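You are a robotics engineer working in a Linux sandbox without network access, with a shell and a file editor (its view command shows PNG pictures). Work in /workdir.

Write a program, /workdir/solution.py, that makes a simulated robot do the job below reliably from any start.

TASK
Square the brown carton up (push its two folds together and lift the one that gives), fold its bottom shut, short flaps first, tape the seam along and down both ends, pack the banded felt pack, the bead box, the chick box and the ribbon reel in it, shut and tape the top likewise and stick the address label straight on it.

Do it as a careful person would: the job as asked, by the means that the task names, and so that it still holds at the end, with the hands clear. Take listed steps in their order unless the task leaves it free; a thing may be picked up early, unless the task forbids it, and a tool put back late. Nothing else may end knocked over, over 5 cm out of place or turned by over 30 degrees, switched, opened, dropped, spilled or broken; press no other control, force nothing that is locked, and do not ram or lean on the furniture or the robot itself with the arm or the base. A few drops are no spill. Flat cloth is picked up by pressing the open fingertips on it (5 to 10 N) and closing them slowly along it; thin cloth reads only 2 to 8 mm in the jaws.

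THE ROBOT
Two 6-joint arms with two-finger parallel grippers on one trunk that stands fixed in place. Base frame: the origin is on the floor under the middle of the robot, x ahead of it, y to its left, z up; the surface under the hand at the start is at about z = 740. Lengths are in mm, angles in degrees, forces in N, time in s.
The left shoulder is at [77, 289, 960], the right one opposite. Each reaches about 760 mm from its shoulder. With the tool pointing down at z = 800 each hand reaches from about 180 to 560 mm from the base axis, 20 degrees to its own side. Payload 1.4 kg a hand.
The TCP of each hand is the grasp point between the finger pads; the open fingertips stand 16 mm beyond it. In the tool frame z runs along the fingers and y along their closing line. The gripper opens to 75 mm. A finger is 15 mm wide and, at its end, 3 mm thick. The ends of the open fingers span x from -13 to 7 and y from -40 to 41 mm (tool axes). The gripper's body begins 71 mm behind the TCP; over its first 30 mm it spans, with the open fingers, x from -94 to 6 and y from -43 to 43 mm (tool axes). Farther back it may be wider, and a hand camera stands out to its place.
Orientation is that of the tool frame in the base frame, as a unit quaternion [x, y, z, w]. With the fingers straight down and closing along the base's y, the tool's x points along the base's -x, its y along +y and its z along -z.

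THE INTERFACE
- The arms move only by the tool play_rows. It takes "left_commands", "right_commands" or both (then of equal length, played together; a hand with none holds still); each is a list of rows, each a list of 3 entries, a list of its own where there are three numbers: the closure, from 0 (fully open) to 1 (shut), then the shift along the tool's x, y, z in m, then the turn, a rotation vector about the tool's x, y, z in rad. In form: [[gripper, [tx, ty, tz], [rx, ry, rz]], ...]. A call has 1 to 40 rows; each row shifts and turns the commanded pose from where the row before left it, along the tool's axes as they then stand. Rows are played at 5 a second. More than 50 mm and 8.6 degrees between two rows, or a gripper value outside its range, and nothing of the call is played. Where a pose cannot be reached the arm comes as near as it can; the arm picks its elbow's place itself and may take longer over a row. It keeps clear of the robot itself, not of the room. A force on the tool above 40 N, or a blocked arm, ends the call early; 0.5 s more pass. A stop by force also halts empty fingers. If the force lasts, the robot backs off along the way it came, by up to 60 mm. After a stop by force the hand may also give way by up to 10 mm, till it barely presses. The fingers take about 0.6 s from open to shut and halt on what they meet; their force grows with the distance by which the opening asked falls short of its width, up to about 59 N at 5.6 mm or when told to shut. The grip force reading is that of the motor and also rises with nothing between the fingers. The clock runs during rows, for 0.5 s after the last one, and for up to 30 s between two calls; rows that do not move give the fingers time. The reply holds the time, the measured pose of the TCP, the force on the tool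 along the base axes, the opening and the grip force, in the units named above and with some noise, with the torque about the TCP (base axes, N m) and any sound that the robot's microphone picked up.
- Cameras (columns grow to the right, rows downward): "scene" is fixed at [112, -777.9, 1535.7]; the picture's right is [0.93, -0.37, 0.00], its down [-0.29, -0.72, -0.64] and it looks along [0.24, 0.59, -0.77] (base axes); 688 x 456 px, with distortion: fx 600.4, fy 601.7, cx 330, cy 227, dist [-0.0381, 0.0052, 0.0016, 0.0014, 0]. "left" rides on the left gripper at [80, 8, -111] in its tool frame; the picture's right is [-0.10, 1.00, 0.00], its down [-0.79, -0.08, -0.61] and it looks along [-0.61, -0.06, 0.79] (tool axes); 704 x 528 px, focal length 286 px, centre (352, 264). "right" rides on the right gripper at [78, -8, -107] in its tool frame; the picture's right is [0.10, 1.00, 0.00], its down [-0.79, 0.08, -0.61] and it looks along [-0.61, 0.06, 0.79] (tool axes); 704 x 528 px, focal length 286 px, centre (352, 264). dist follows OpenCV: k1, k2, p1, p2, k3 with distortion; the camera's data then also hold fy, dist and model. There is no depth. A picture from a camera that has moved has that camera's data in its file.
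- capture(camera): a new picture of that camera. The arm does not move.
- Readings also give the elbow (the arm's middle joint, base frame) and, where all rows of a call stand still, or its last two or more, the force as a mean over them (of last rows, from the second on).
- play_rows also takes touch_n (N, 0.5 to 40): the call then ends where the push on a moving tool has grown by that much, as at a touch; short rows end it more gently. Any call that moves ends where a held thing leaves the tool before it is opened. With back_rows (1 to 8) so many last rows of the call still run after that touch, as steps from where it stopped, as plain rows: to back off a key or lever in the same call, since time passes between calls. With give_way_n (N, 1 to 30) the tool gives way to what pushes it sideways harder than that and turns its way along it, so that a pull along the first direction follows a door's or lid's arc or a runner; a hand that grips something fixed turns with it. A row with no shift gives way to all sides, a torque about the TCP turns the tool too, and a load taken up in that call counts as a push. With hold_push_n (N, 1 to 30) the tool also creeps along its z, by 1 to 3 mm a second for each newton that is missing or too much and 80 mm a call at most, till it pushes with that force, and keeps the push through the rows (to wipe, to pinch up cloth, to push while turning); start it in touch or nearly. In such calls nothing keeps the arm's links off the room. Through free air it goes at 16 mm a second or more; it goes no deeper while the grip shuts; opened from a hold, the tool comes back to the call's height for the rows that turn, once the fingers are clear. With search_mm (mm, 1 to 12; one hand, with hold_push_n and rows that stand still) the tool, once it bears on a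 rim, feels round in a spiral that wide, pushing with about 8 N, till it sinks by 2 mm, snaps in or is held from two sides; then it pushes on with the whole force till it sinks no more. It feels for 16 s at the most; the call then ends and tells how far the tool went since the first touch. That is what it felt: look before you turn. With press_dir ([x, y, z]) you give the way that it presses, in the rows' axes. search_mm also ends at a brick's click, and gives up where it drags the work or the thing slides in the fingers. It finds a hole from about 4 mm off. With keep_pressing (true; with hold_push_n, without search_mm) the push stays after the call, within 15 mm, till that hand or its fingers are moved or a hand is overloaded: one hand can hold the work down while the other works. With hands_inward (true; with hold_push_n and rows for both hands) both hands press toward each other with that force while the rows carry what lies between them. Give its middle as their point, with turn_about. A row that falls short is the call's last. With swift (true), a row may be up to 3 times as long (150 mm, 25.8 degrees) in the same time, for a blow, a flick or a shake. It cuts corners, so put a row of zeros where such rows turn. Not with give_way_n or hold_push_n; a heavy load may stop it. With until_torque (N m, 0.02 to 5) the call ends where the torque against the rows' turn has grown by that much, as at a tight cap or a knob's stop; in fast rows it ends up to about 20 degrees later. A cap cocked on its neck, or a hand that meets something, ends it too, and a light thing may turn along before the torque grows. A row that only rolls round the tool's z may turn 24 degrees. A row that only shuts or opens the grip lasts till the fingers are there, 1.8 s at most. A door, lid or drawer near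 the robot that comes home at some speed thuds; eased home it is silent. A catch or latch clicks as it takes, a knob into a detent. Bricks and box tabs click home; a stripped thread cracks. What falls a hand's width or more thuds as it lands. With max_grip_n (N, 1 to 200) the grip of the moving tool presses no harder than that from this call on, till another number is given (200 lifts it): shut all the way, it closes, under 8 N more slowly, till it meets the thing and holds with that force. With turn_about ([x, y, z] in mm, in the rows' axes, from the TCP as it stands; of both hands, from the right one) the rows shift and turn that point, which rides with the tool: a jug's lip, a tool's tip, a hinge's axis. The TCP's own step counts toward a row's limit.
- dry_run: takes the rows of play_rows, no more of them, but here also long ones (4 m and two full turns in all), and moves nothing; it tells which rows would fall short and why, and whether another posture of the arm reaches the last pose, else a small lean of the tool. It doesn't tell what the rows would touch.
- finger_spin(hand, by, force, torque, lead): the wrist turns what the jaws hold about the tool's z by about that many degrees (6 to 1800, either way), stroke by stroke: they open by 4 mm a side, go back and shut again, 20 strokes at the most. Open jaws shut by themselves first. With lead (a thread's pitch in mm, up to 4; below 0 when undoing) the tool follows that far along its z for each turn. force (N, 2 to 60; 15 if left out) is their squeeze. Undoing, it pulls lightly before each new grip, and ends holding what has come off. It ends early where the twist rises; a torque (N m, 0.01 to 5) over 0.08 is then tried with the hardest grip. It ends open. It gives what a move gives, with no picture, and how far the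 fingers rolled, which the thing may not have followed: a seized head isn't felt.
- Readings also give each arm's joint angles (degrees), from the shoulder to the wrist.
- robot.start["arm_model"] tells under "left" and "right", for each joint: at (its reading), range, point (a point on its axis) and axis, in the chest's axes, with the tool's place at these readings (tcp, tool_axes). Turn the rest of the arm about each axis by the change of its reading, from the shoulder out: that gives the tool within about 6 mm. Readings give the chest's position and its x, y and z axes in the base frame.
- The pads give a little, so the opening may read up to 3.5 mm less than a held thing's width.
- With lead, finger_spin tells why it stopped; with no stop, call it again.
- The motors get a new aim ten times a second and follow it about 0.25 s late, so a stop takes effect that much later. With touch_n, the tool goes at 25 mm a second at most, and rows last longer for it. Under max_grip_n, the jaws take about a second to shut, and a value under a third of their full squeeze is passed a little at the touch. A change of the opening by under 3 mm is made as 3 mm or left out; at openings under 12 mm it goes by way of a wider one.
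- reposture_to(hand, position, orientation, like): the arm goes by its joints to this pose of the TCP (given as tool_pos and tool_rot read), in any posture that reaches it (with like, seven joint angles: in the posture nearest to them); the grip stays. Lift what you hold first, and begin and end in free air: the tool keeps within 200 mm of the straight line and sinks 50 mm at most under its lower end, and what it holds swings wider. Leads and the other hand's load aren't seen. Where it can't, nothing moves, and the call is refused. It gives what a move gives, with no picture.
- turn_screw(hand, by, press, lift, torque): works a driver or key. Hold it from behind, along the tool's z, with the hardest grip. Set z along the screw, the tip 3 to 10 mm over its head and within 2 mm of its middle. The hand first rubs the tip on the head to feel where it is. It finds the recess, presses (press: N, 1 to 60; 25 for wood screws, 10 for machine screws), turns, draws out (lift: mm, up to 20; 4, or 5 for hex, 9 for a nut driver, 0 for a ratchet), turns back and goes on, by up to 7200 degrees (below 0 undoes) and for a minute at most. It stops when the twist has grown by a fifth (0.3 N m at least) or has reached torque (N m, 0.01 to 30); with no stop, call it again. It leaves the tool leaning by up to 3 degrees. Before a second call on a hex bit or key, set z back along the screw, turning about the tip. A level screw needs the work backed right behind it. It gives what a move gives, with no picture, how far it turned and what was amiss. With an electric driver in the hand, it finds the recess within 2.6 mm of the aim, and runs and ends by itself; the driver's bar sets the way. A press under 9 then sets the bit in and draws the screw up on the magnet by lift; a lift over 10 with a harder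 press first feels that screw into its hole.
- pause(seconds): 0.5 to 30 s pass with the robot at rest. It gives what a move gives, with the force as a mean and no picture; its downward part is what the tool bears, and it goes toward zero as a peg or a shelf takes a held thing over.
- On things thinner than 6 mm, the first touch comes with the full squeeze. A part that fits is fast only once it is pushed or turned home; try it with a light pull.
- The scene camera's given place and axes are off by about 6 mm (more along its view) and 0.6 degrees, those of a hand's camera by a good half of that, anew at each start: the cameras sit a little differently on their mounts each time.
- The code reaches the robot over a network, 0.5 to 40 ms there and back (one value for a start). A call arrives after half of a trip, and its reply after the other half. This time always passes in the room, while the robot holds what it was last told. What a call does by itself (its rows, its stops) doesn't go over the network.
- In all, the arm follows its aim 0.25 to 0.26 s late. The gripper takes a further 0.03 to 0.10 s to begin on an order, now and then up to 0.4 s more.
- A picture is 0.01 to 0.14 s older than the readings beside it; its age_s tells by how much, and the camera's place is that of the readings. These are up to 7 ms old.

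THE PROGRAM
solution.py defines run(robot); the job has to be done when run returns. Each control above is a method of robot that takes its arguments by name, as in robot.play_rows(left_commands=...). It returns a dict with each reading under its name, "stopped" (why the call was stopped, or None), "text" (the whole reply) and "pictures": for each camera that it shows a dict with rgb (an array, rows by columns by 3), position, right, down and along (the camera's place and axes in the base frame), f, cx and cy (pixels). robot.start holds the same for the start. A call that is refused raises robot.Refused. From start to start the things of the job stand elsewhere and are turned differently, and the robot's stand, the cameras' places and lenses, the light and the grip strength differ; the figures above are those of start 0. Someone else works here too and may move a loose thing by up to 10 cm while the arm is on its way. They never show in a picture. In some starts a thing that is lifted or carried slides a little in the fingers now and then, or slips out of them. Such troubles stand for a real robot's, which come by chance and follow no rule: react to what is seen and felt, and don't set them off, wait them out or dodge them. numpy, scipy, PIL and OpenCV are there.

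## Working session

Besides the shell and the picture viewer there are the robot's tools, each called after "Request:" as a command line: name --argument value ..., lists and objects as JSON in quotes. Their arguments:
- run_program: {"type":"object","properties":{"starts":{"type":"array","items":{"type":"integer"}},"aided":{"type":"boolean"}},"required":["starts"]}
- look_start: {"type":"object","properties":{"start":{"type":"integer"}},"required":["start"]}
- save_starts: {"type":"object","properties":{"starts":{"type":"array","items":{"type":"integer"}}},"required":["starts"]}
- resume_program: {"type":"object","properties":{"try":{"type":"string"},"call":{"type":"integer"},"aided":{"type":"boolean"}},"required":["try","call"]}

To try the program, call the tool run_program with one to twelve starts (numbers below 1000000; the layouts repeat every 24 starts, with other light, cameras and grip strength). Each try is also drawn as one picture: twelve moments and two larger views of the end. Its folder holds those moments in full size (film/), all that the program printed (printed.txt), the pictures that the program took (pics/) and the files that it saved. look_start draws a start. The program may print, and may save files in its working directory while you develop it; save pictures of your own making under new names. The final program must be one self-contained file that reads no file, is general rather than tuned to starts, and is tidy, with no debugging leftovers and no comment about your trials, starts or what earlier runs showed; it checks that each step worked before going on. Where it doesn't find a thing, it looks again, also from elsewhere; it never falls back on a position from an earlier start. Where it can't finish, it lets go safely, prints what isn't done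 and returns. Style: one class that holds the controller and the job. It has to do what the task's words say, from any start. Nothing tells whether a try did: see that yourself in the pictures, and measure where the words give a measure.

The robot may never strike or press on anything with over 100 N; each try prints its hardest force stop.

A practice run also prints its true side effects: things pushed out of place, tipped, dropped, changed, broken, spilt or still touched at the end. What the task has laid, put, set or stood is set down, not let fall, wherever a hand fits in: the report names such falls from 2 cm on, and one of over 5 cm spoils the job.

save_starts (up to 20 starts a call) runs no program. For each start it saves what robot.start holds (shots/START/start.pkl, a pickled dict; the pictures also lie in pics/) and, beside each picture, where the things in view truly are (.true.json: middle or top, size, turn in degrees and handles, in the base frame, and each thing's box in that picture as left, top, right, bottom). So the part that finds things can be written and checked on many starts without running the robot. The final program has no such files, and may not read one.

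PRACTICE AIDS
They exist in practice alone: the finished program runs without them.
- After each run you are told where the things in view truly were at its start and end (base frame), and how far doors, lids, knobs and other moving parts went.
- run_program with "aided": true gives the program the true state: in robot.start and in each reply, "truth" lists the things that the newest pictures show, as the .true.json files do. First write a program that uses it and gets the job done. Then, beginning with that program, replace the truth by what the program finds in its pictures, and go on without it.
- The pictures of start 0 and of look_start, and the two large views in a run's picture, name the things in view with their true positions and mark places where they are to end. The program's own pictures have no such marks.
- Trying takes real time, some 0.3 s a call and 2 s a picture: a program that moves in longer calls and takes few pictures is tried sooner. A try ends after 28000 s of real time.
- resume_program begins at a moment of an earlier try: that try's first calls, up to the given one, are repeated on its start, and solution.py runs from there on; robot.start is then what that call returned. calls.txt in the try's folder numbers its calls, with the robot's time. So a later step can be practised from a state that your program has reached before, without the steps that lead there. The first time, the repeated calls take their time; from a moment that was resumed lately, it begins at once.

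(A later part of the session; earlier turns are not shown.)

```bash
cd /workdir; cat src/10_geometry.py src/20_carton.py src/25_gun.py
```

```text
"""Square up a flat carton, tape its bottom, pack it, tape its top and label it.

Lengths are in mm, angles in degrees and forces in N, all in the base frame.
"""
import re

import cv2
import numpy as np
from scipy.optimize import least_squares
from scipy.spatial.transform import Rotation

X, Y, Z = np.eye(3)
TABLE = 740.0
SIDE = {"left": 1, "right": -1}
OTHER = {"left": "right", "right": "left"}

# The arms: link lengths, joint ranges and joint stiffness (N m per rad).
UPPER_ARM, FOREARM, ELBOW_BEND, WRIST = 264.0, 252.2, 13.76, 73.9
WRIST_TO_TCP = np.array([44.0, 0.0, 166.4])
LOWEST = np.array([-148.0, -88.0, 31.0, -88.0, 2.0, -118.0])
HIGHEST = np.array([173.0, 118.0, 175.0, 88.0, 178.0, 118.0])
STIFFNESS = np.array([80.0, 80.0, 80.0, 10.0, 10.0, 10.0])
PARKED = np.array([-20.0, -10.0, 100.0, 60.0, 90.0, 0.0])
STROKE = 75.0
ARMS_APART = 30.0

# The hand as balls: a finger in rows of (z, x from, x to, radius), the rest as (x, y, z, radius).
FINGER_ROWS = ((14, -6, 5, 2), (4, -17, 3, 3.5), (-8, -27, 2, 5), (-22, -38, 0, 7), (-37, -56, -3, 10),
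               (-56, -81, -6, 13.5))
HAND_BALLS = ([(x, y, -90, 22) for x in (-74, -44, -14) for y in (-25, 25)]
              + [(-44, 0, z, 33) for z in (-120, -145, -166)]
              + [(x, 0, -119, 10) for x in (5, 25, 45, 62)] + [(88, 0, -119, 24)])

# The carton: half the distances between its creases, its card and its flaps.
HALF_LENGTH, HALF_WIDTH, HALF_HEIGHT, SHORT_CREASE = 110.0, 75.0, 48.0, 44.9
CARD, FLAP = 3.5, 76.0


class Trouble(Exception):
    """A step of the job can't be done."""


def vec(*values):
    return np.array(values, float)


def unit(v):
    v = np.asarray(v, float)
    return v / np.linalg.norm(v, axis=-1, keepdims=True)


def sin(deg):
    return np.sin(np.radians(deg))


def cos(deg):
    return np.cos(np.radians(deg))


def arctan(y, x):
    return np.degrees(np.arctan2(y, x))


def times(amount, direction):
    """Amounts of any shape, each along a direction."""
    return np.asarray(amount, float)[..., None] * direction


def apply(matrix, v):
    return (matrix @ np.asarray(v, float)[..., None])[..., 0]


def turn(axis, deg):
    """Rotation matrices about an axis; both arguments broadcast."""
    cross = np.cross(np.eye(3), unit(axis)[..., None, :])
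    deg = np.asarray(deg, float)[..., None, None]
    return np.eye(3) + sin(deg) * cross + (1 - cos(deg)) * (cross @ cross)


def frame(z, x):
    """Axes, as columns, with the given z and an x as near as may be to the given one."""
    z, x = np.broadcast_arrays(unit(z), np.asarray(x, float))
    x = unit(x - z * (x * z).sum(-1, keepdims=True))
    return np.stack([x, np.cross(z, x), z], -1)


def heading(deg):
    return times(cos(deg), X) + times(sin(deg), Y)


def angle_between(a, b):
    return np.degrees(np.arccos(np.clip(((a * b).sum((-1, -2)) - 1) / 2, -1, 1)))


def combinations(*choices):
    """Every combination of the choices."""
    return [a.ravel() for a in np.meshgrid(*[np.asarray(c, float) for c in choices], indexing="ij")]


def blend(knots, at):
    """Rows on the polygon through the knots, at fractional knot numbers."""
    knots = np.asarray(knots, float)
    low = np.clip(np.floor(at).astype(int), 0, max(len(knots) - 2, 0))
    share = (at - low).reshape(-1, *[1] * (knots.ndim - 1))
    return knots[low] * (1 - share) + knots[np.minimum(low + 1, len(knots) - 1)] * share


def forward(hand, q):
    """The TCP, the tool's axes, the arm's joints and the wrist link's axes, as the motors reckon them."""
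    side = SIDE[hand]
    q = np.moveaxis(np.asarray(q, float), -1, 0)
    swing = turn(Z, -side * q[0])
    points = [vec(60, 300 * side, 960) + 20 * swing[..., 0]]
    for length, lean in ((UPPER_ARM, q[1]), (FOREARM, q[1] + q[2] - ELBOW_BEND), (WRIST, q[1] + q[2] + q[3])):
        points.append(points[-1] + length * (times(sin(lean), swing[..., 0]) + times(cos(lean), Z)))
    link = swing @ turn(Y, q[1] + q[2] + q[3])
    axes = link @ turn(X, side * (90 - q[4])) @ turn(Z, -side * q[5])
    return points[-1] + axes @ WRIST_TO_TCP, axes, points, link


def inverse(hand, position, axes):
    """The joint angles for a pose of the TCP; out of reach, the elbow is straight."""
    side = SIDE[hand]
    wrist = position - axes @ WRIST_TO_TCP - vec(60, 300 * side, 960)
    swing = arctan(wrist[..., 1], wrist[..., 0])
    local = turn(Z, -swing) @ axes
    pitch = (arctan(local[..., 0, 2], local[..., 2, 2]) + 60) % 360 - 60
    yaw = np.degrees(np.arcsin(np.clip(-local[..., 1, 2], -1, 1)))
    rest = turn(X, -yaw) @ turn(Y, -pitch) @ local
    out = np.hypot(wrist[..., 0], wrist[..., 1]) - 20 - WRIST * sin(pitch)
    up = wrist[..., 2] - WRIST * cos(pitch)
    span = np.hypot(out, up)
    bend = np.degrees(np.arccos(np.clip((span ** 2 - UPPER_ARM ** 2 - FOREARM ** 2) / (2 * UPPER_ARM * FOREARM), -1, 1)))
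    lean = arctan(out, up) - arctan(FOREARM * sin(bend), UPPER_ARM + FOREARM * cos(bend))
    q = [-side * swing, lean, bend + ELBOW_BEND, pitch - lean - bend - ELBOW_BEND, 90 - side * yaw,
         -side * arctan(rest[..., 1, 0], rest[..., 0, 0])]
    return np.stack(q, -1)


def margin(q):
    """How far the joints are from the ends of their ranges."""
    return np.minimum(q - LOWEST, HIGHEST - q).min(-1)


def attitudes(step=13, most=105):
    """Tool axes spread evenly over all that point down or lean by up to the given angle."""
    ways = [times(sin(tilt), heading(np.linspace(0, 360, 1 + int(360 * sin(tilt) / step), endpoint=False))) - cos(tilt) * Z
            for tilt in np.arange(0, most, step)]
    upright = frame(np.vstack(ways), vec(0.01, 0.003, 1))
    return (upright[:, None] @ turn(Z, np.arange(0, 360, 15))).reshape(-1, 3, 3)


def hand_balls(opening):
    """Balls (x, y, z, radius) that fill the hand, in tool axes."""
    fingers = [(x, side * (opening / 2 + r), z, r) for z, first, last, r in FINGER_ROWS for side in (1, -1)
               for x in np.linspace(first, last, 2 + int((last - first) / (1.5 * r + 9)))]
    return np.array(fingers + HAND_BALLS, float)


def block_gaps(centres, blocks):
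    """The distance of each point from the nearest block; a block is (centre, axes, half size)."""
    middle, axes, half = (np.array(part, np.float32) for part in zip(*blocks))
    columns = axes.transpose(1, 2, 0).reshape(3, -1)
    local = centres.astype(np.float32) @ columns - np.einsum("mi,mij->jm", middle, axes).ravel()
    beyond = np.abs(local).reshape(*local.shape[:-1], 3, len(half)) - half.T
    outside = np.sqrt((np.maximum(beyond, 0) ** 2).sum(-2))
    return (outside + np.minimum(beyond.max(-2), 0)).min(-1)


def ball_gaps(balls, others):
    """The least distance between two sets of balls, each (centres, radii)."""
    (a, radii), (b, other_radii) = balls, others
    squares = (a * a).sum(-1)[..., :, None] + (b * b).sum(-1)[..., None, :] - 2 * a @ np.swapaxes(b, -1, -2)
    return (np.sqrt(np.maximum(squares, 0)) - radii[:, None] - other_radii).min((-1, -2))



TIP = vec(-0.5, 0, 16)
ATTITUDES = attitudes()
OUTSIDE = vec(HALF_LENGTH + CARD, HALF_WIDTH + CARD, HALF_HEIGHT)
FLAPS = {"right": (0, 1), "left": (0, -1), "far": (1, 1), "near": (1, -1)}


def upright(centre, axes):
    """The pose of a standing carton, with z up and x along its seam to the right."""
    return centre, frame(Z, axes[:, 0] * -np.sign(axes[1, 0]))


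def crease(box, name):
    """The middle of an upper flap's crease, the way out of its wall and its half length."""
    (centre, axes), (axis, sign) = box, FLAPS[name]
    out = sign * axes[:, axis]
    return (centre + out * (OUTSIDE[axis] - CARD / 2) + Z * (SHORT_CREASE, HALF_HEIGHT)[axis], out,
            (HALF_WIDTH, HALF_LENGTH)[axis])


def on_flap(box, name, deg, radius, along=0.0, off=CARD / 2):
    """A point on the outside of an upper flap that is folded in by an angle, and the flap's normal."""
    middle, out, _ = crease(box, name)
    normal = cos(deg) * out + sin(deg) * Z
    return middle + radius * (cos(deg) * Z - sin(deg) * out) + off * normal + along * np.cross(Z, out), normal


def open_carton(box, folds):
    """Blocks for the walls of a standing carton and for those upper flaps whose angles are given."""
    blocks = []
    for name in FLAPS:
        middle, out, half = crease(box, name)
        blocks.append((vec(*middle[:2], (middle[2] + TABLE) / 2), frame(Z, out), vec(CARD / 2, half, (middle[2] - TABLE) / 2)))
        if name in folds:
            point, normal = on_flap(box, name, folds[name], FLAP / 2, off=0)
            blocks.append((point, frame(unit(point - middle), normal), vec(CARD / 2, half, FLAP / 2)))
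    return blocks


def whole_carton(box, ends):
    """One block round a carton whose flaps stand out by so much at its two ends."""
    (centre, axes), (below, above) = box, ends
    return centre + axes[:, 2] * (above - below) / 2, axes, OUTSIDE + Z * (above + below) / 2


def tube(box, hinge, ends):
    """Blocks for a carton whose flaps stand out at its ends, without the long bottom flap at the hinge."""
    (centre, axes), out = box, -(HALF_HEIGHT + FLAP / 2) * Z
    flaps = [(out + side * (OUTSIDE[0] - CARD / 2) * X, vec(CARD / 2, HALF_WIDTH, FLAP / 2)) for side in (1, -1)]
    flaps += [(out - hinge[1] * Y, vec(HALF_LENGTH, CARD / 2, FLAP / 2))]
    return [(centre + axes @ middle, axes, half) for middle, half in flaps] + [whole_carton(box, (0, ends[1]))]


def lowest_point(block):
    return block[0][2] - np.abs(block[1][2]) @ block[2]


def press_knot(point, normal, force, blocks, axes=ATTITUDES):
    """A knot at which the shut fingertips push on a face; they hold best with their ends or narrow sides."""
    local = apply(np.swapaxes(axes, -1, -2), normal)
    dislike = (1 + local[..., 2]) / 2 + 4 * np.maximum(np.abs(local[..., 1]) - 0.3, 0)
    return dict(place=point + times(np.abs(local) @ vec(7.5, 3, 0), normal), axes=axes, force=-force * normal,
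                blocks=blocks, dislike=np.where(local[..., 2] > 0.15, np.inf, dislike))


def hook_knot(box, name, deg, radius, force, blocks, opening, along=0.0, rise=0.0):
    """A knot at which the jaws straddle a flap's edge and the outer finger's pad pushes the flap."""
    point, normal = on_flap(box, name, deg, radius, along)
    out = crease(box, name)[1]
    tilt, lean, swivel, side = combinations(range(-40, 51, 8), range(-60, 61, 10), (-20, -10, 0, 10, 20), (1, -1))
    across = np.cross(Z, out)
    fingers = times(cos(lean), -times(cos(tilt), Z) - times(sin(tilt), out)) + times(sin(lean), across)
    axes = frame(fingers, times(side, across)) @ turn(Z, swivel)
    inward = axes[:, :, 1] * -np.sign(axes[:, :, 1] @ out)[:, None]
    local = apply(np.swapaxes(axes, 1, 2), normal)
    place = point + rise * Z + inward * opening / 2 + times(7.5 * np.abs(local[:, 0]), normal)
    slant = tilt + max(deg, 0)
    dislike = (swivel / 20) ** 2 + (lean / 60) ** 2 + (np.maximum(slant - 100, 0) / 25) ** 2
    return dict(place=place, axes=axes, force=-force * normal, blocks=blocks,
                dislike=np.where((slant >= 0) & (slant < 145), dislike, np.inf))


def fold_knot(box, name, deg, radius, force, blocks):
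    """A knot at which the shut fingertips push a flap from above, where the arm is stiffest."""
    axes = ATTITUDES[ATTITUDES[:, 2, 2] < -cos(55)]
    knot = press_knot(*on_flap(box, name, deg, radius), force, blocks, axes)
    return {**knot, "dislike": 5 * (1 + axes[:, 2, 2])}


def pinch_knot(box, name, inward, depth, force, blocks):
    """A knot at which the jaws straddle an end wall and its folded flap, off the middle, where the hand has room."""
    middle, out, _ = crease(box, name)
    lean, side, along = combinations((-10, 0, 10), (1, -1), (15, 25, 35))
    across = times(side, np.cross(Z, out))
    return dict(place=middle - inward * out - depth * Z + times(along, across), force=-force * Z, blocks=blocks,
                axes=frame(times(sin(lean), across) - times(cos(lean), Z), across), dislike=np.abs(lean) / 20)


def standing(place, azimuth, height):
    """The pose of a carton whose seam has this azimuth, as it stands with its near end up, before which it lay."""
    along = -heading(azimuth)
    return vec(*place, TABLE + height), np.column_stack([along, np.cross(-Z, along), -Z])


def lying(place, azimuth):
    """The pose of a carton on its long side, with its z away from the robot."""
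    along = -heading(azimuth)
    return vec(*place, TABLE + OUTSIDE[1]), np.column_stack([along, -Z, np.cross(Z, along)])


# The tape gun, in axes that start at its roller: x to its nose, y to the side of its roll, z up as it lies.
ROLLER, GUN_HEIGHT, GUN_WEIGHT = 12.0, 29.0, 3.3
ROLL, GUN_MASS = vec(-102, 58, 0), vec(-120, 60, -10)
GUN_BALLS = np.array([(0, 0, z, ROLLER) for z in (-14, 0, 14)]
                     + [(ROLL[0] + 39 * cos(a), ROLL[1] + 39 * sin(a), z, 14) for a in range(0, 360, 30) for z in (-12, 12)]
                     + [(x, 32, 0, 16) for x in (-175, -210, -245, -280)]
                     + [(x, y, -26, 3) for x, y in ((-25, 0), (-55, 3), (-90, 5), (-125, 12), (-160, 15), (-25, 25), (-160, 70))])
TAPING_GRIP = vec(-178, 32, -7), frame(vec(sin(15), 0, -cos(15)), X)
TURNING_GRIP = vec(-235, 32, -2), frame(vec(sin(10), 0, -cos(10)), -X)


def gun_blocks(gun):
    origin, axes = gun
    return {"gun head": (origin + axes @ vec(-75, 49, 0), axes, vec(88, 62, GUN_HEIGHT)),
            "gun handle": (origin + axes @ vec(-228, 32, 0), axes, vec(68, 10, 16))}


def swung(gun, deg):
    """The pose of the lying gun after a turn about its roll."""
    origin, axes = gun
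    pivot = origin + axes @ ROLL
    return pivot + apply(turn(Z, deg), origin - pivot), turn(Z, deg) @ axes


def rolling(tilt):
    """The axes of the gun as it rolls along x; at no tilt its nose points down."""
    nose, side = vec(sin(tilt), 0, -cos(tilt)), vec(-cos(tilt), 0, -sin(tilt))
    return np.column_stack([nose, side, np.cross(nose, side)])


def hold_knot(box, height, force, blocks):
    """A knot at which the open fingertips press both long flaps down."""
    centre, axes = box
    tilt, side, swivel = combinations(range(-50, 51, 10), (1, -1), (-20, 0, 20))
    tool = turn(Z, swivel) @ frame(times(sin(tilt), axes[:, 0]) - times(cos(tilt), Z), times(side, axes[:, 0]))
    return dict(place=centre + times(HALF_HEIGHT + CARD / 2 + height + 7.5 * np.abs(tool[:, 2, 0]), Z), axes=tool,
                force=-force * Z, blocks=blocks, dislike=(tilt / 40) ** 2 + (swivel / 20) ** 2)
```

```bash
cd /workdir; cat src/30_control.py src/50_turn.py
```

```text
class Packer:
    """The controller of both arms, and the job."""

    def __init__(self, robot):
        self.robot = robot
        self.reading = robot.start
        self.random = np.random.default_rng(0)
        self.joint_error = {hand: np.zeros(6) for hand in SIDE}
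        self.base_error = {hand: np.zeros(3) for hand in SIDE}
        self.mount_error = {hand: np.zeros(6) for hand in SIDE}
        self.aim = {hand: self.angles(hand) for hand in SIDE}
        self.sag = {hand: np.zeros(6) for hand in SIDE}
        self.opening = {hand: STROKE for hand in SIDE}
        self.holding = {hand: False for hand in SIDE}
        self.load = {hand: np.zeros((0, 4)) for hand in SIDE}
        self.gun_in_hand = None
        self.blocks = {"table": (vec(500, 0, TABLE - 100), np.eye(3), vec(900, 1200, 100)),
                       "stand": (vec(-20, 0, 600), np.eye(3), vec(150, 400, 295))}

    # ------------------------------------------------------------------ kinematics

    def angles(self, hand):
        """The arm's joint angles as they read now."""
        axes = Rotation.from_quat(self.reading[hand + "_tool_rot"]).as_matrix()
        fine = inverse(hand, np.array(self.reading[hand + "_tool_pos"], float), axes)
        coarse = np.delete(np.array(self.reading[hand + "_joint angles"], float), 2)
        return fine if np.abs(fine - coarse).max() < 1 else coarse

    def pose(self, hand, q=None, point=(0, 0, 0)):
        """Where a point of the tool truly is, and the tool's axes, at these joint readings or now."""
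        q = self.angles(hand) if q is None else q
        position, axes = forward(hand, q + self.joint_error[hand])[:2]
        return position + self.base_error[hand] + apply(axes, point), axes

    def solve(self, hand, place, axes, point=(0, 0, 0)):
        """Joint readings that bring a point of the tool to a place."""
        position = place - apply(axes, point) - self.base_error[hand]
        return inverse(hand, position, np.broadcast_to(axes, position.shape + (3,))) - self.joint_error[hand]

    def jacobian(self, hand, q, point):
        """The point's motion (m) for a radian of each joint, one joint a row."""
        position, axes, (shoulder, elbow, wrist, neck), link = forward(hand, q + self.joint_error[hand])
        place, side, across = position + apply(axes, point), SIDE[hand], link[..., 1]
        joints = ((-side * Z, vec(60, 300 * side, 0)), (across, shoulder), (across, elbow), (across, wrist),
                  (-side * link[..., 0], neck), (-side * axes[..., 2], neck))
        return np.stack([np.cross(axis, place - origin) for axis, origin in joints], -2) / 1000

    def loaded(self, hand, q, force, point):
        """The aim at which the soft arm stands at q while the point pushes with the force."""
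        return q + np.degrees(apply(self.jacobian(hand, q, point), force) / STIFFNESS)

    def push(self, hand, point):
        """The force with which a point of the tool pushes, from how far the joints have given way."""
        q = self.angles(hand)
        weight = 1 / vec(6, 6, 6, 1, 1, 1)
        torque = STIFFNESS * np.radians(self.aim[hand] - self.sag[hand] - q)
        return np.linalg.lstsq(weight[:, None] * self.jacobian(hand, q, point), weight * torque, rcond=None)[0]

    # ------------------------------------------------------------------ planning

    def balls(self, hand, q, opening=None):
        """Centres and radii of the balls that fill the hand, its load and the arm."""
        position, axes, (shoulder, elbow, wrist, neck), link = forward(hand, q + self.joint_error[hand])
        local = np.vstack([hand_balls(self.opening[hand] if opening is None else opening), self.load[hand]])
        arm = [neck + link @ vec(-60, 0, 0), neck + link @ vec(-55, 0, -45), wrist]
        arm += [wrist + (elbow - wrist) * share for share in (0.2, 0.4, 0.6, 0.8, 1)]
        arm += [elbow + (shoulder - elbow) * share for share in (0.25, 0.5)]
        centres = np.concatenate([position[..., None, :] + local[:, :3] @ np.swapaxes(axes, -1, -2),
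                                  np.stack(arm, -2)], -2)
        return centres + self.base_error[hand], np.r_[local[:, 3], 42, 32, 42, [38] * 5, 40, 40]

    def clearance(self, hand, q, blocks, opening=None, touching=False):
        """The least gap to the blocks; if the fingertips touch, a smaller gap counts as much near them."""
        centres, radii = self.balls(hand, q, opening)
        gaps = block_gaps(centres, blocks) - radii
        if touching:
            behind = 16 - hand_balls(0)[:, 2]
            fingers = gaps[..., :len(behind)]
            fingers[...] = np.where(behind < 5, 25, fingers * np.maximum(50 / behind, 1))
        return gaps.min(-1)

    def arms_gap(self, hand, q, other_q, opening=None, other_opening=None):
        return ball_gaps(self.balls(hand, q, opening), self.balls(OTHER[hand], other_q, other_opening))

    def surroundings(self, *without):
        return [block for name, block in self.blocks.items() if not name.startswith(without)]

    def forget(self, *names):
        self.blocks = {name: block for name, block in self.blocks.items() if not name.startswith(names)}

    def plan(self, hand, knots, point, opening, beside=None, rigid=False, touching=False):
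        """The best way through knots, each of which offers many poses for a point of the tool.

        A knot is a dict of place, axes, blocks and, if need be, force and dislike. A rigid way takes the same one
        of the poses at every knot. The other arm stands at beside, or goes through it knot by knot.
        """
        found = []
        for knot in knots:
            q = self.solve(hand, knot["place"], knot["axes"], point).reshape(-1, 6)
            room = np.minimum(margin(q), margin(self.loaded(hand, q, knot.get("force", 0 * Z), point)))
            found.append((q, np.where(room > 1.5, np.maximum(14 - room, 0) ** 2 / 25 + knot.get("dislike", 0), np.inf)))
        able = np.isfinite(sum(cost for _, cost in found)) if rigid else True
        total, trail = None, []
        for number, (knot, (q, cost)) in enumerate(zip(knots, found)):
            index = np.flatnonzero(able & np.isfinite(cost))
            gap = self.clearance(hand, q[index], knot["blocks"], opening, touching)
            index, cost = index[gap > 0], (cost[index] + np.maximum(22 - gap, 0) ** 3 / 700)[gap > 0]
            if beside is not None:
                other = beside["q"][number] if isinstance(beside, dict) else beside
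                gap = self.arms_gap(hand, q[index], other, opening, beside["opening"] if isinstance(beside, dict) else None)
                index, cost = index[gap > ARMS_APART], (cost + np.maximum(55 - gap, 0) ** 2 / 150)[gap > ARMS_APART]
            if not len(index):
                return None
            before = np.zeros(len(index), int)
            if total is not None:
                last, last_q = trail[-1][:2]
                a, b = q[index], last_q
                step = ((a * a).sum(1)[:, None] + (b * b).sum(1) - 2 * a @ b.T) / 300
                step = np.where(index[:, None] == last, step, np.inf if rigid else step + step ** 2 / 8 + 0.3) + total
                before, cost = step.argmin(1), cost + step.min(1)
            total = cost
            trail.append((index, q[index], before))
            if rigid:
                able = np.isin(np.arange(len(q)), index)
        choice, indices, way = total.argmin(), [], []
        for index, q, before in trail[::-1]:
            indices, way, choice = [index[choice]] + indices, [q[choice]] + way, before[choice]
        force = np.array([knot.get("force", 0 * Z) for knot in knots])
        return dict(q=np.array(way), aims=self.loaded(hand, np.array(way), force, point), index=indices[0],
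                    cost=total.min(), opening=opening)

    def plan_one(self, hand, what, knots, point, opening, **manner):
        way = self.plan(hand, knots, point, opening, self.angles(OTHER[hand]), **manner)
        if way is None:
            raise Trouble(f"the {hand} hand finds no way to {what}")
        return way

    def plan_both(self, what, tasks):
        """Ways for both hands that keep clear of each other; a task holds the arguments of plan."""
        pairs = []
        for hand in SIDE:
            first = self.plan(hand, **tasks[hand])
            second = first and self.plan(OTHER[hand], beside=first, **tasks[OTHER[hand]])
            if second:
                pairs.append({hand: first, OTHER[hand]: second})
        if not pairs:
            raise Trouble(f"the hands find no way to {what}")
        return min(pairs, key=lambda pair: sum(way["cost"] for way in pair.values()))

    def route(self, hand, goal, other_q, blocks, opening):
        """Knots of a way through free air from the arm's aim to the goal, or None."""
        start = self.angles(hand)
        other = self.balls(OTHER[hand], other_q)
        share = np.linspace(0, 1, 8, endpoint=False)[:, None]

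        def gaps(q):
            balls = self.balls(hand, q, opening)
            return np.minimum((block_gaps(balls[0], blocks) - balls[1]).min(-1), ball_gaps(balls, other) - ARMS_APART + 15)

        def rate(vias):
            knots = np.concatenate([np.broadcast_to(start, (len(vias), 1, 6)), vias,
                                    np.broadcast_to(goal, (len(vias), 1, 6))], 1)
            legs = np.diff(knots, axis=1)
            q = (knots[:, :-1, None] + legs[:, :, None] * share).reshape(len(vias), -1, 6)
            length = np.linalg.norm(legs * vec(2, 2, 1.5, 1, 1, 0.7), axis=-1)
            gap = gaps(q)
            crowding = (np.maximum(35 - gap, 0) ** 2 * np.repeat(length + 3, len(share), 1)).sum(1) / 1500
            return length.sum(1) + crowding + 30 * np.maximum(least - gap.min(1), 0)

        least = min(12, gaps(np.array([start, goal])).min() - 2)
        straight = start + (goal - start) * np.linspace(0, 1, 5)[1:-1, None]
        if gaps(start + (goal - start) * np.linspace(0, 1, 40)[:, None]).min() > min(30, least + 1.5):
            if least < 12 or rate(straight[None])[0] < 1.2 * np.linalg.norm((goal - start) * vec(2, 2, 1.5, 1, 1, 0.7)):
                return np.array([goal])
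        for attempt in range(4):
            vias, cost = straight, np.inf
            for spread in (22 + 10 * attempt, 20, 14, 14, 9, 9, 6, 6, 4, 3):
                noise = self.random.normal(size=(40, 3, 6)) * 0.6 + self.random.normal(size=(40, 1, 6)) * 0.8
                noise *= self.random.random((40, 3, 1)) * (self.random.random((40, 1, 6)) < 0.7)
                trials = np.clip(vias + spread * noise, LOWEST + vec(4, 4, 4, 4, 6, 4), HIGHEST - vec(4, 4, 4, 4, 6, 4))
                costs = rate(trials)
                if costs.min() < cost:
                    vias, cost = trials[costs.argmin()], costs.min()
            knots = np.vstack([start, vias, goal])
            if gaps(blend(knots, np.linspace(0, 4, 120))).min() > least - 2:
                return knots[1:]
        return None

    # ------------------------------------------------------------------ moving

    def call(self, name, **arguments):
        reply = getattr(self.robot, name)(**arguments)
        self.reading = {**self.reading, "heard": None, **reply}
        return reply

    def play(self, ways, openings=None, mm=10.0, deg=3.0, **manner):
        """Take the arms' aims through knots, knot by knot together; tells whether they got through."""
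        for hand in ways:
            self.opening[hand] = (openings or {}).get(hand, self.opening[hand])
        knots = {hand: np.vstack([self.aim[hand], way]) for hand, way in ways.items()}
        count = max(len(way) for way in knots.values()) - 1
        fine = np.linspace(0, count, 24 * count + 1)
        effort = np.full(len(fine) - 1, 1e-4)
        for hand, way in knots.items():
            q = blend(way, fine * (len(way) - 1) / count)
            position, axes = forward(hand, q)[:2]
            effort = np.max([effort, np.linalg.norm(np.diff(position, axis=0), axis=1) / mm,
                             angle_between(axes[1:], axes[:-1]) / deg, np.abs(np.diff(q, axis=0)).max(1) / 10], 0)
        effort = np.r_[0, np.cumsum(effort)]
        steps = np.interp(np.linspace(0, effort[-1], int(np.ceil(effort[-1])) + 1), effort, fine)
        first = 0
        while first < len(steps) - 1:
            commands, ends = {}, {}
            for hand, way in knots.items():
                q = np.vstack([self.aim[hand], blend(way, steps[first + 1:first + 41] * (len(way) - 1) / count)])
                commands[hand + "_commands"], ends[hand] = self.rows(hand, q), q[-1]
            reading = self.call("play_rows", **commands, **manner)
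            if not reading["stopped"] and not any("out of reach" in key for key in reading):
                self.aim.update(ends)
                first += 40
                continue
            self.aim.update({hand: self.angles(hand) for hand in ways})
            if "left the tool" not in (reading["stopped"] or "") or any(self.holding[hand] for hand in ways):
                return False
            first += int(re.search(r"row (\d+)", reading["stopped"]).group(1)) - 1
        return True

    def rows(self, hand, q):
        """Rows of play_rows that lead through these joint angles."""
        position, axes = forward(hand, q)[:2]
        back = np.swapaxes(axes[:-1], 1, 2)
        shifts = apply(back, np.diff(position, axis=0)) / 1000
        turns = Rotation.from_matrix(back @ axes[1:]).as_rotvec()
        closure = float(1 - self.opening[hand] / STROKE)
        return [[closure, s.tolist(), t.tolist()] for s, t in zip(shifts, turns)]

    def jaws(self, hand, opening, **manner):
        """Open or shut the jaws and tell how wide they stand."""
        self.opening[hand] = opening
        row = [float(1 - opening / STROKE), [0, 0, 0], [0, 0, 0]]
        return self.call("play_rows", **{hand + "_commands": [row] * 2}, **manner)[hand + "_grip_width"]

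    def travel(self, goals, openings=None, blocks=None, mm=40.0, deg=7.5):
        """Take one arm or both through free air to new joint angles."""
        blocks = blocks or self.surroundings()
        openings = {hand: (openings or {}).get(hand, self.opening[hand]) for hand in goals}
        widest = {hand: max(openings[hand], self.opening[hand]) for hand in goals}
        for order in (list(goals), list(goals)[::-1])[:len(goals)]:
            places, ways = {hand: self.angles(hand) for hand in SIDE}, {}
            for hand in order:
                ways[hand] = self.route(hand, goals[hand], places[OTHER[hand]], blocks, widest[hand])
                places[hand] = goals[hand]
            if all(way is not None for way in ways.values()):
                break
        else:
            raise Trouble("there is no free way for the arms")
        moves = [{hand: way} for hand, way in ways.items()]
        if len(ways) == 2:
            both = [blend(np.vstack([self.aim[hand], ways[hand]]), np.linspace(0, len(ways[hand]), 40)) for hand in SIDE]
            if self.arms_gap("left", *both, widest["left"], widest["right"]).min() > ARMS_APART:
                moves = [ways]
        for move in moves:
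            if not self.play(move, openings, mm, deg):
                raise Trouble("an arm was stopped on its way")

    def park(self, *hands):
        self.travel({hand: PARKED for hand in hands})

    def arrive(self, ways, blocks=None):
        """Travel to the first knots of planned ways and learn how far the arms sag there."""
        self.travel({hand: way["q"][0] + self.sag[hand] for hand, way in ways.items()},
                    {hand: way["opening"] for hand, way in ways.items()}, blocks)
        for hand in ways:
            self.sag[hand] += 0.7 * (self.aim[hand] - self.angles(hand) - self.sag[hand])

    def settle(self, hand, q, mm=12.0, deg=4.0):
        """Go to joint angles and make up once for how far the arm falls short of them."""
        for _ in range(2):
            self.play({hand: [q + self.sag[hand]]}, mm=mm, deg=deg)
            self.sag[hand] = self.sag[hand] + 0.8 * (q - self.angles(hand))

    def follow(self, ways, knots, mm=8.0, deg=3.0, trim=None, opening=None):
        """Go through some knots of planned ways, with their forces."""
        aims = {hand: np.clip(way["aims"][list(knots)] + self.sag[hand] + (trim or {}).get(hand, 0), LOWEST + 0.3, HIGHEST - 0.3)
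                for hand, way in ways.items()}
        if not self.play(aims, None if opening is None else dict.fromkeys(ways, opening), mm, deg):
            raise Trouble("an arm was stopped at its work")

    def track(self, ways, knots, trim=None, gain=0.8, most=14.0, **manner):
        """Follow planned ways knot by knot, making up for forces that differ from the planned ones."""
        trim = trim or {hand: np.zeros(6) for hand in ways}
        for number in knots:
            self.follow(ways, [number], trim=trim, **manner)
            for hand, way in ways.items():
                if np.linalg.norm(self.push(hand, TIP)) < most:
                    trim[hand] = trim[hand] + gain * (way["q"][number] - self.angles(hand))
        return trim

    # ------------------------------------------------------------------ turning the carton

    def flight(self, start, goal, roll, ends):
        """Poses (share of the way, centre, axes) in which the carton goes clear of the table, rolling about its length."""
        (centre, axes), (end_centre, end_axes) = start, goal
        along = axes[:, 0] * -np.sign(axes[1, 0])
        swing = Rotation.from_matrix(end_axes @ (turn(along, roll) @ axes).T).as_rotvec()
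        path = [(share, centre + (end_centre - centre) * share,
                 Rotation.from_rotvec(swing * share).as_matrix() @ turn(along, roll * share) @ axes)
                for share in np.linspace(0, 1, 3 + int(abs(roll) / 18))]
        lifts = [TABLE + 20 - lowest_point(whole_carton(box, ends)) for _, *box in path]
        return [(share, c + Z * lift, a) for lift, (share, c, a) in zip(lifts, path)]

    def plan_stand(self, hand, start, goal, ends, bend=28.0):
        """A way on which one hand takes the lying carton by its upper bottom flap and stands it up.

        The hand comes from above, so the jaws first bend the flap up; the carton follows as it is lifted.
        """
        centre, axes = start
        hinge = vec(0, np.sign(axes[2, 1]) * (OUTSIDE[1] - CARD / 2), -HALF_HEIGHT)
        tilted = turn(np.cross(Z, axes[:, 2]), bend) @ axes
        taken = centre + axes @ hinge - tilted @ hinge, tilted
        slant, side, along = combinations(range(-72, 73, 6), (1, -1), (-30, -15, 0, 15, 30))
        fingers = times(cos(slant), Z) + times(sin(slant), X)
        grip = frame(fingers, times(side, np.cross(Y, fingers)))
        point = hinge - (FLAP - 16) * Z + times(along, X)
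        steps = ([(taken[0] + rise * Z, tilted, back, start) for rise, back in ((-18, 60), (-18, 0), (6, 0))]
                 + [(c, a, 0, (c, a)) for _, c, a in self.flight(taken, goal, bend - 90, ends)]
                 + [(goal[0] - 3 * Z, goal[1], 0, goal), (*goal, 50, goal)])
        knots = [dict(place=c + apply(a, point - back * fingers), axes=a @ grip, dislike=np.abs(along) / 60,
                      blocks=self.surroundings() + tube(box, hinge, ends)) for c, a, back, box in steps]
        return self.plan(hand, knots, 0 * Z, 64, self.angles(OTHER[hand]), rigid=True)

    def plan_carry(self, start, goal, roll, ends, spot, squeeze=8.0):
        """Ways on which the hands lift the carton by its end walls, roll it about its length and set it down.

        The left hand's open fingertips turn it; the right hand's shut ones are the bearing opposite.
        """
        steps = ([(0, *start, gap, force, 0) for gap, force in ((28, 0), (3, 0), (0, squeeze))]
                 + [(*pose, 0, squeeze, 0.5) for pose in self.flight(start, goal, roll, ends)]
                 + [(1, goal[0] - 2 * Z, goal[1], 0, squeeze, 0)] + [(1, *goal, gap, 0, 0) for gap in (3, 28)])
        inward = -np.sign(start[1][1, 0]) * X
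        spin, first, last = combinations(range(0, 360, 10), range(-24, 25, 8), range(-24, 25, 8))
        knots = {hand: [] for hand in SIDE}
        for share, c, a, gap, force, weight in steps:
            blocks, normal = self.surroundings() + [whole_carton((c, a), ends)], a @ inward
            pitch, up = first + (last - first) * share, times(cos(spin), Y) + times(sin(spin), Z)
            driver = a @ frame(times(cos(pitch), inward) + times(sin(pitch), up), up)
            for hand, choice in (("left", driver), ("right", ATTITUDES)):
                out = -SIDE[hand] * normal
                knot = press_knot(c + out * (OUTSIDE[0] + gap) + a @ spot, out, force, blocks, choice)
                knots[hand].append({**knot, "force": knot["force"] + weight * Z})
        return self.plan_both("turn the carton", {
            "left": dict(knots=knots["left"], point=TIP, opening=40, rigid=True, touching=True),
            "right": dict(knots=knots["right"], point=TIP, opening=0, touching=True)})

    def stand_up(self, start, goal, ends):
        """The left hand takes the lying carton by its upper near flap and stands it up."""
        self.blocks["carton"] = whole_carton(start, ends)
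        self.park("right")
        ways = {"left": self.plan_stand("left", start, goal, ends)}
        if ways["left"] is None:
            raise Trouble("the left hand finds no way to stand the carton up")
        last = len(ways["left"]["q"]) - 1
        self.arrive(ways)
        self.follow(ways, [1, 2])
        if not 0.8 < self.jaws("left", 0) < 8:
            raise Trouble("the fingers missed the flap")
        self.holding["left"] = True
        self.follow(ways, range(3, last), mm=12, deg=4)
        self.holding["left"] = False
        self.jaws("left", 30)
        self.follow(ways, [last], mm=12)
        self.blocks["carton"] = whole_carton(goal, ends)

    def lay_down(self, start, goal, ends):
        """Both hands give the standing carton a quarter turn on to its far side."""
        spot = (start[1].T @ Z + goal[1].T @ Z) * vec(0, 30, 15)
        ways = self.plan_carry(start, goal, 90, ends, spot)
        self.blocks["carton"] = whole_carton(start, ends)
        self.arrive(ways)
        self.follow(ways, range(1, len(ways["left"]["q"])), mm=10, deg=3.5)
        self.blocks["carton"] = whole_carton(goal, ends)
```

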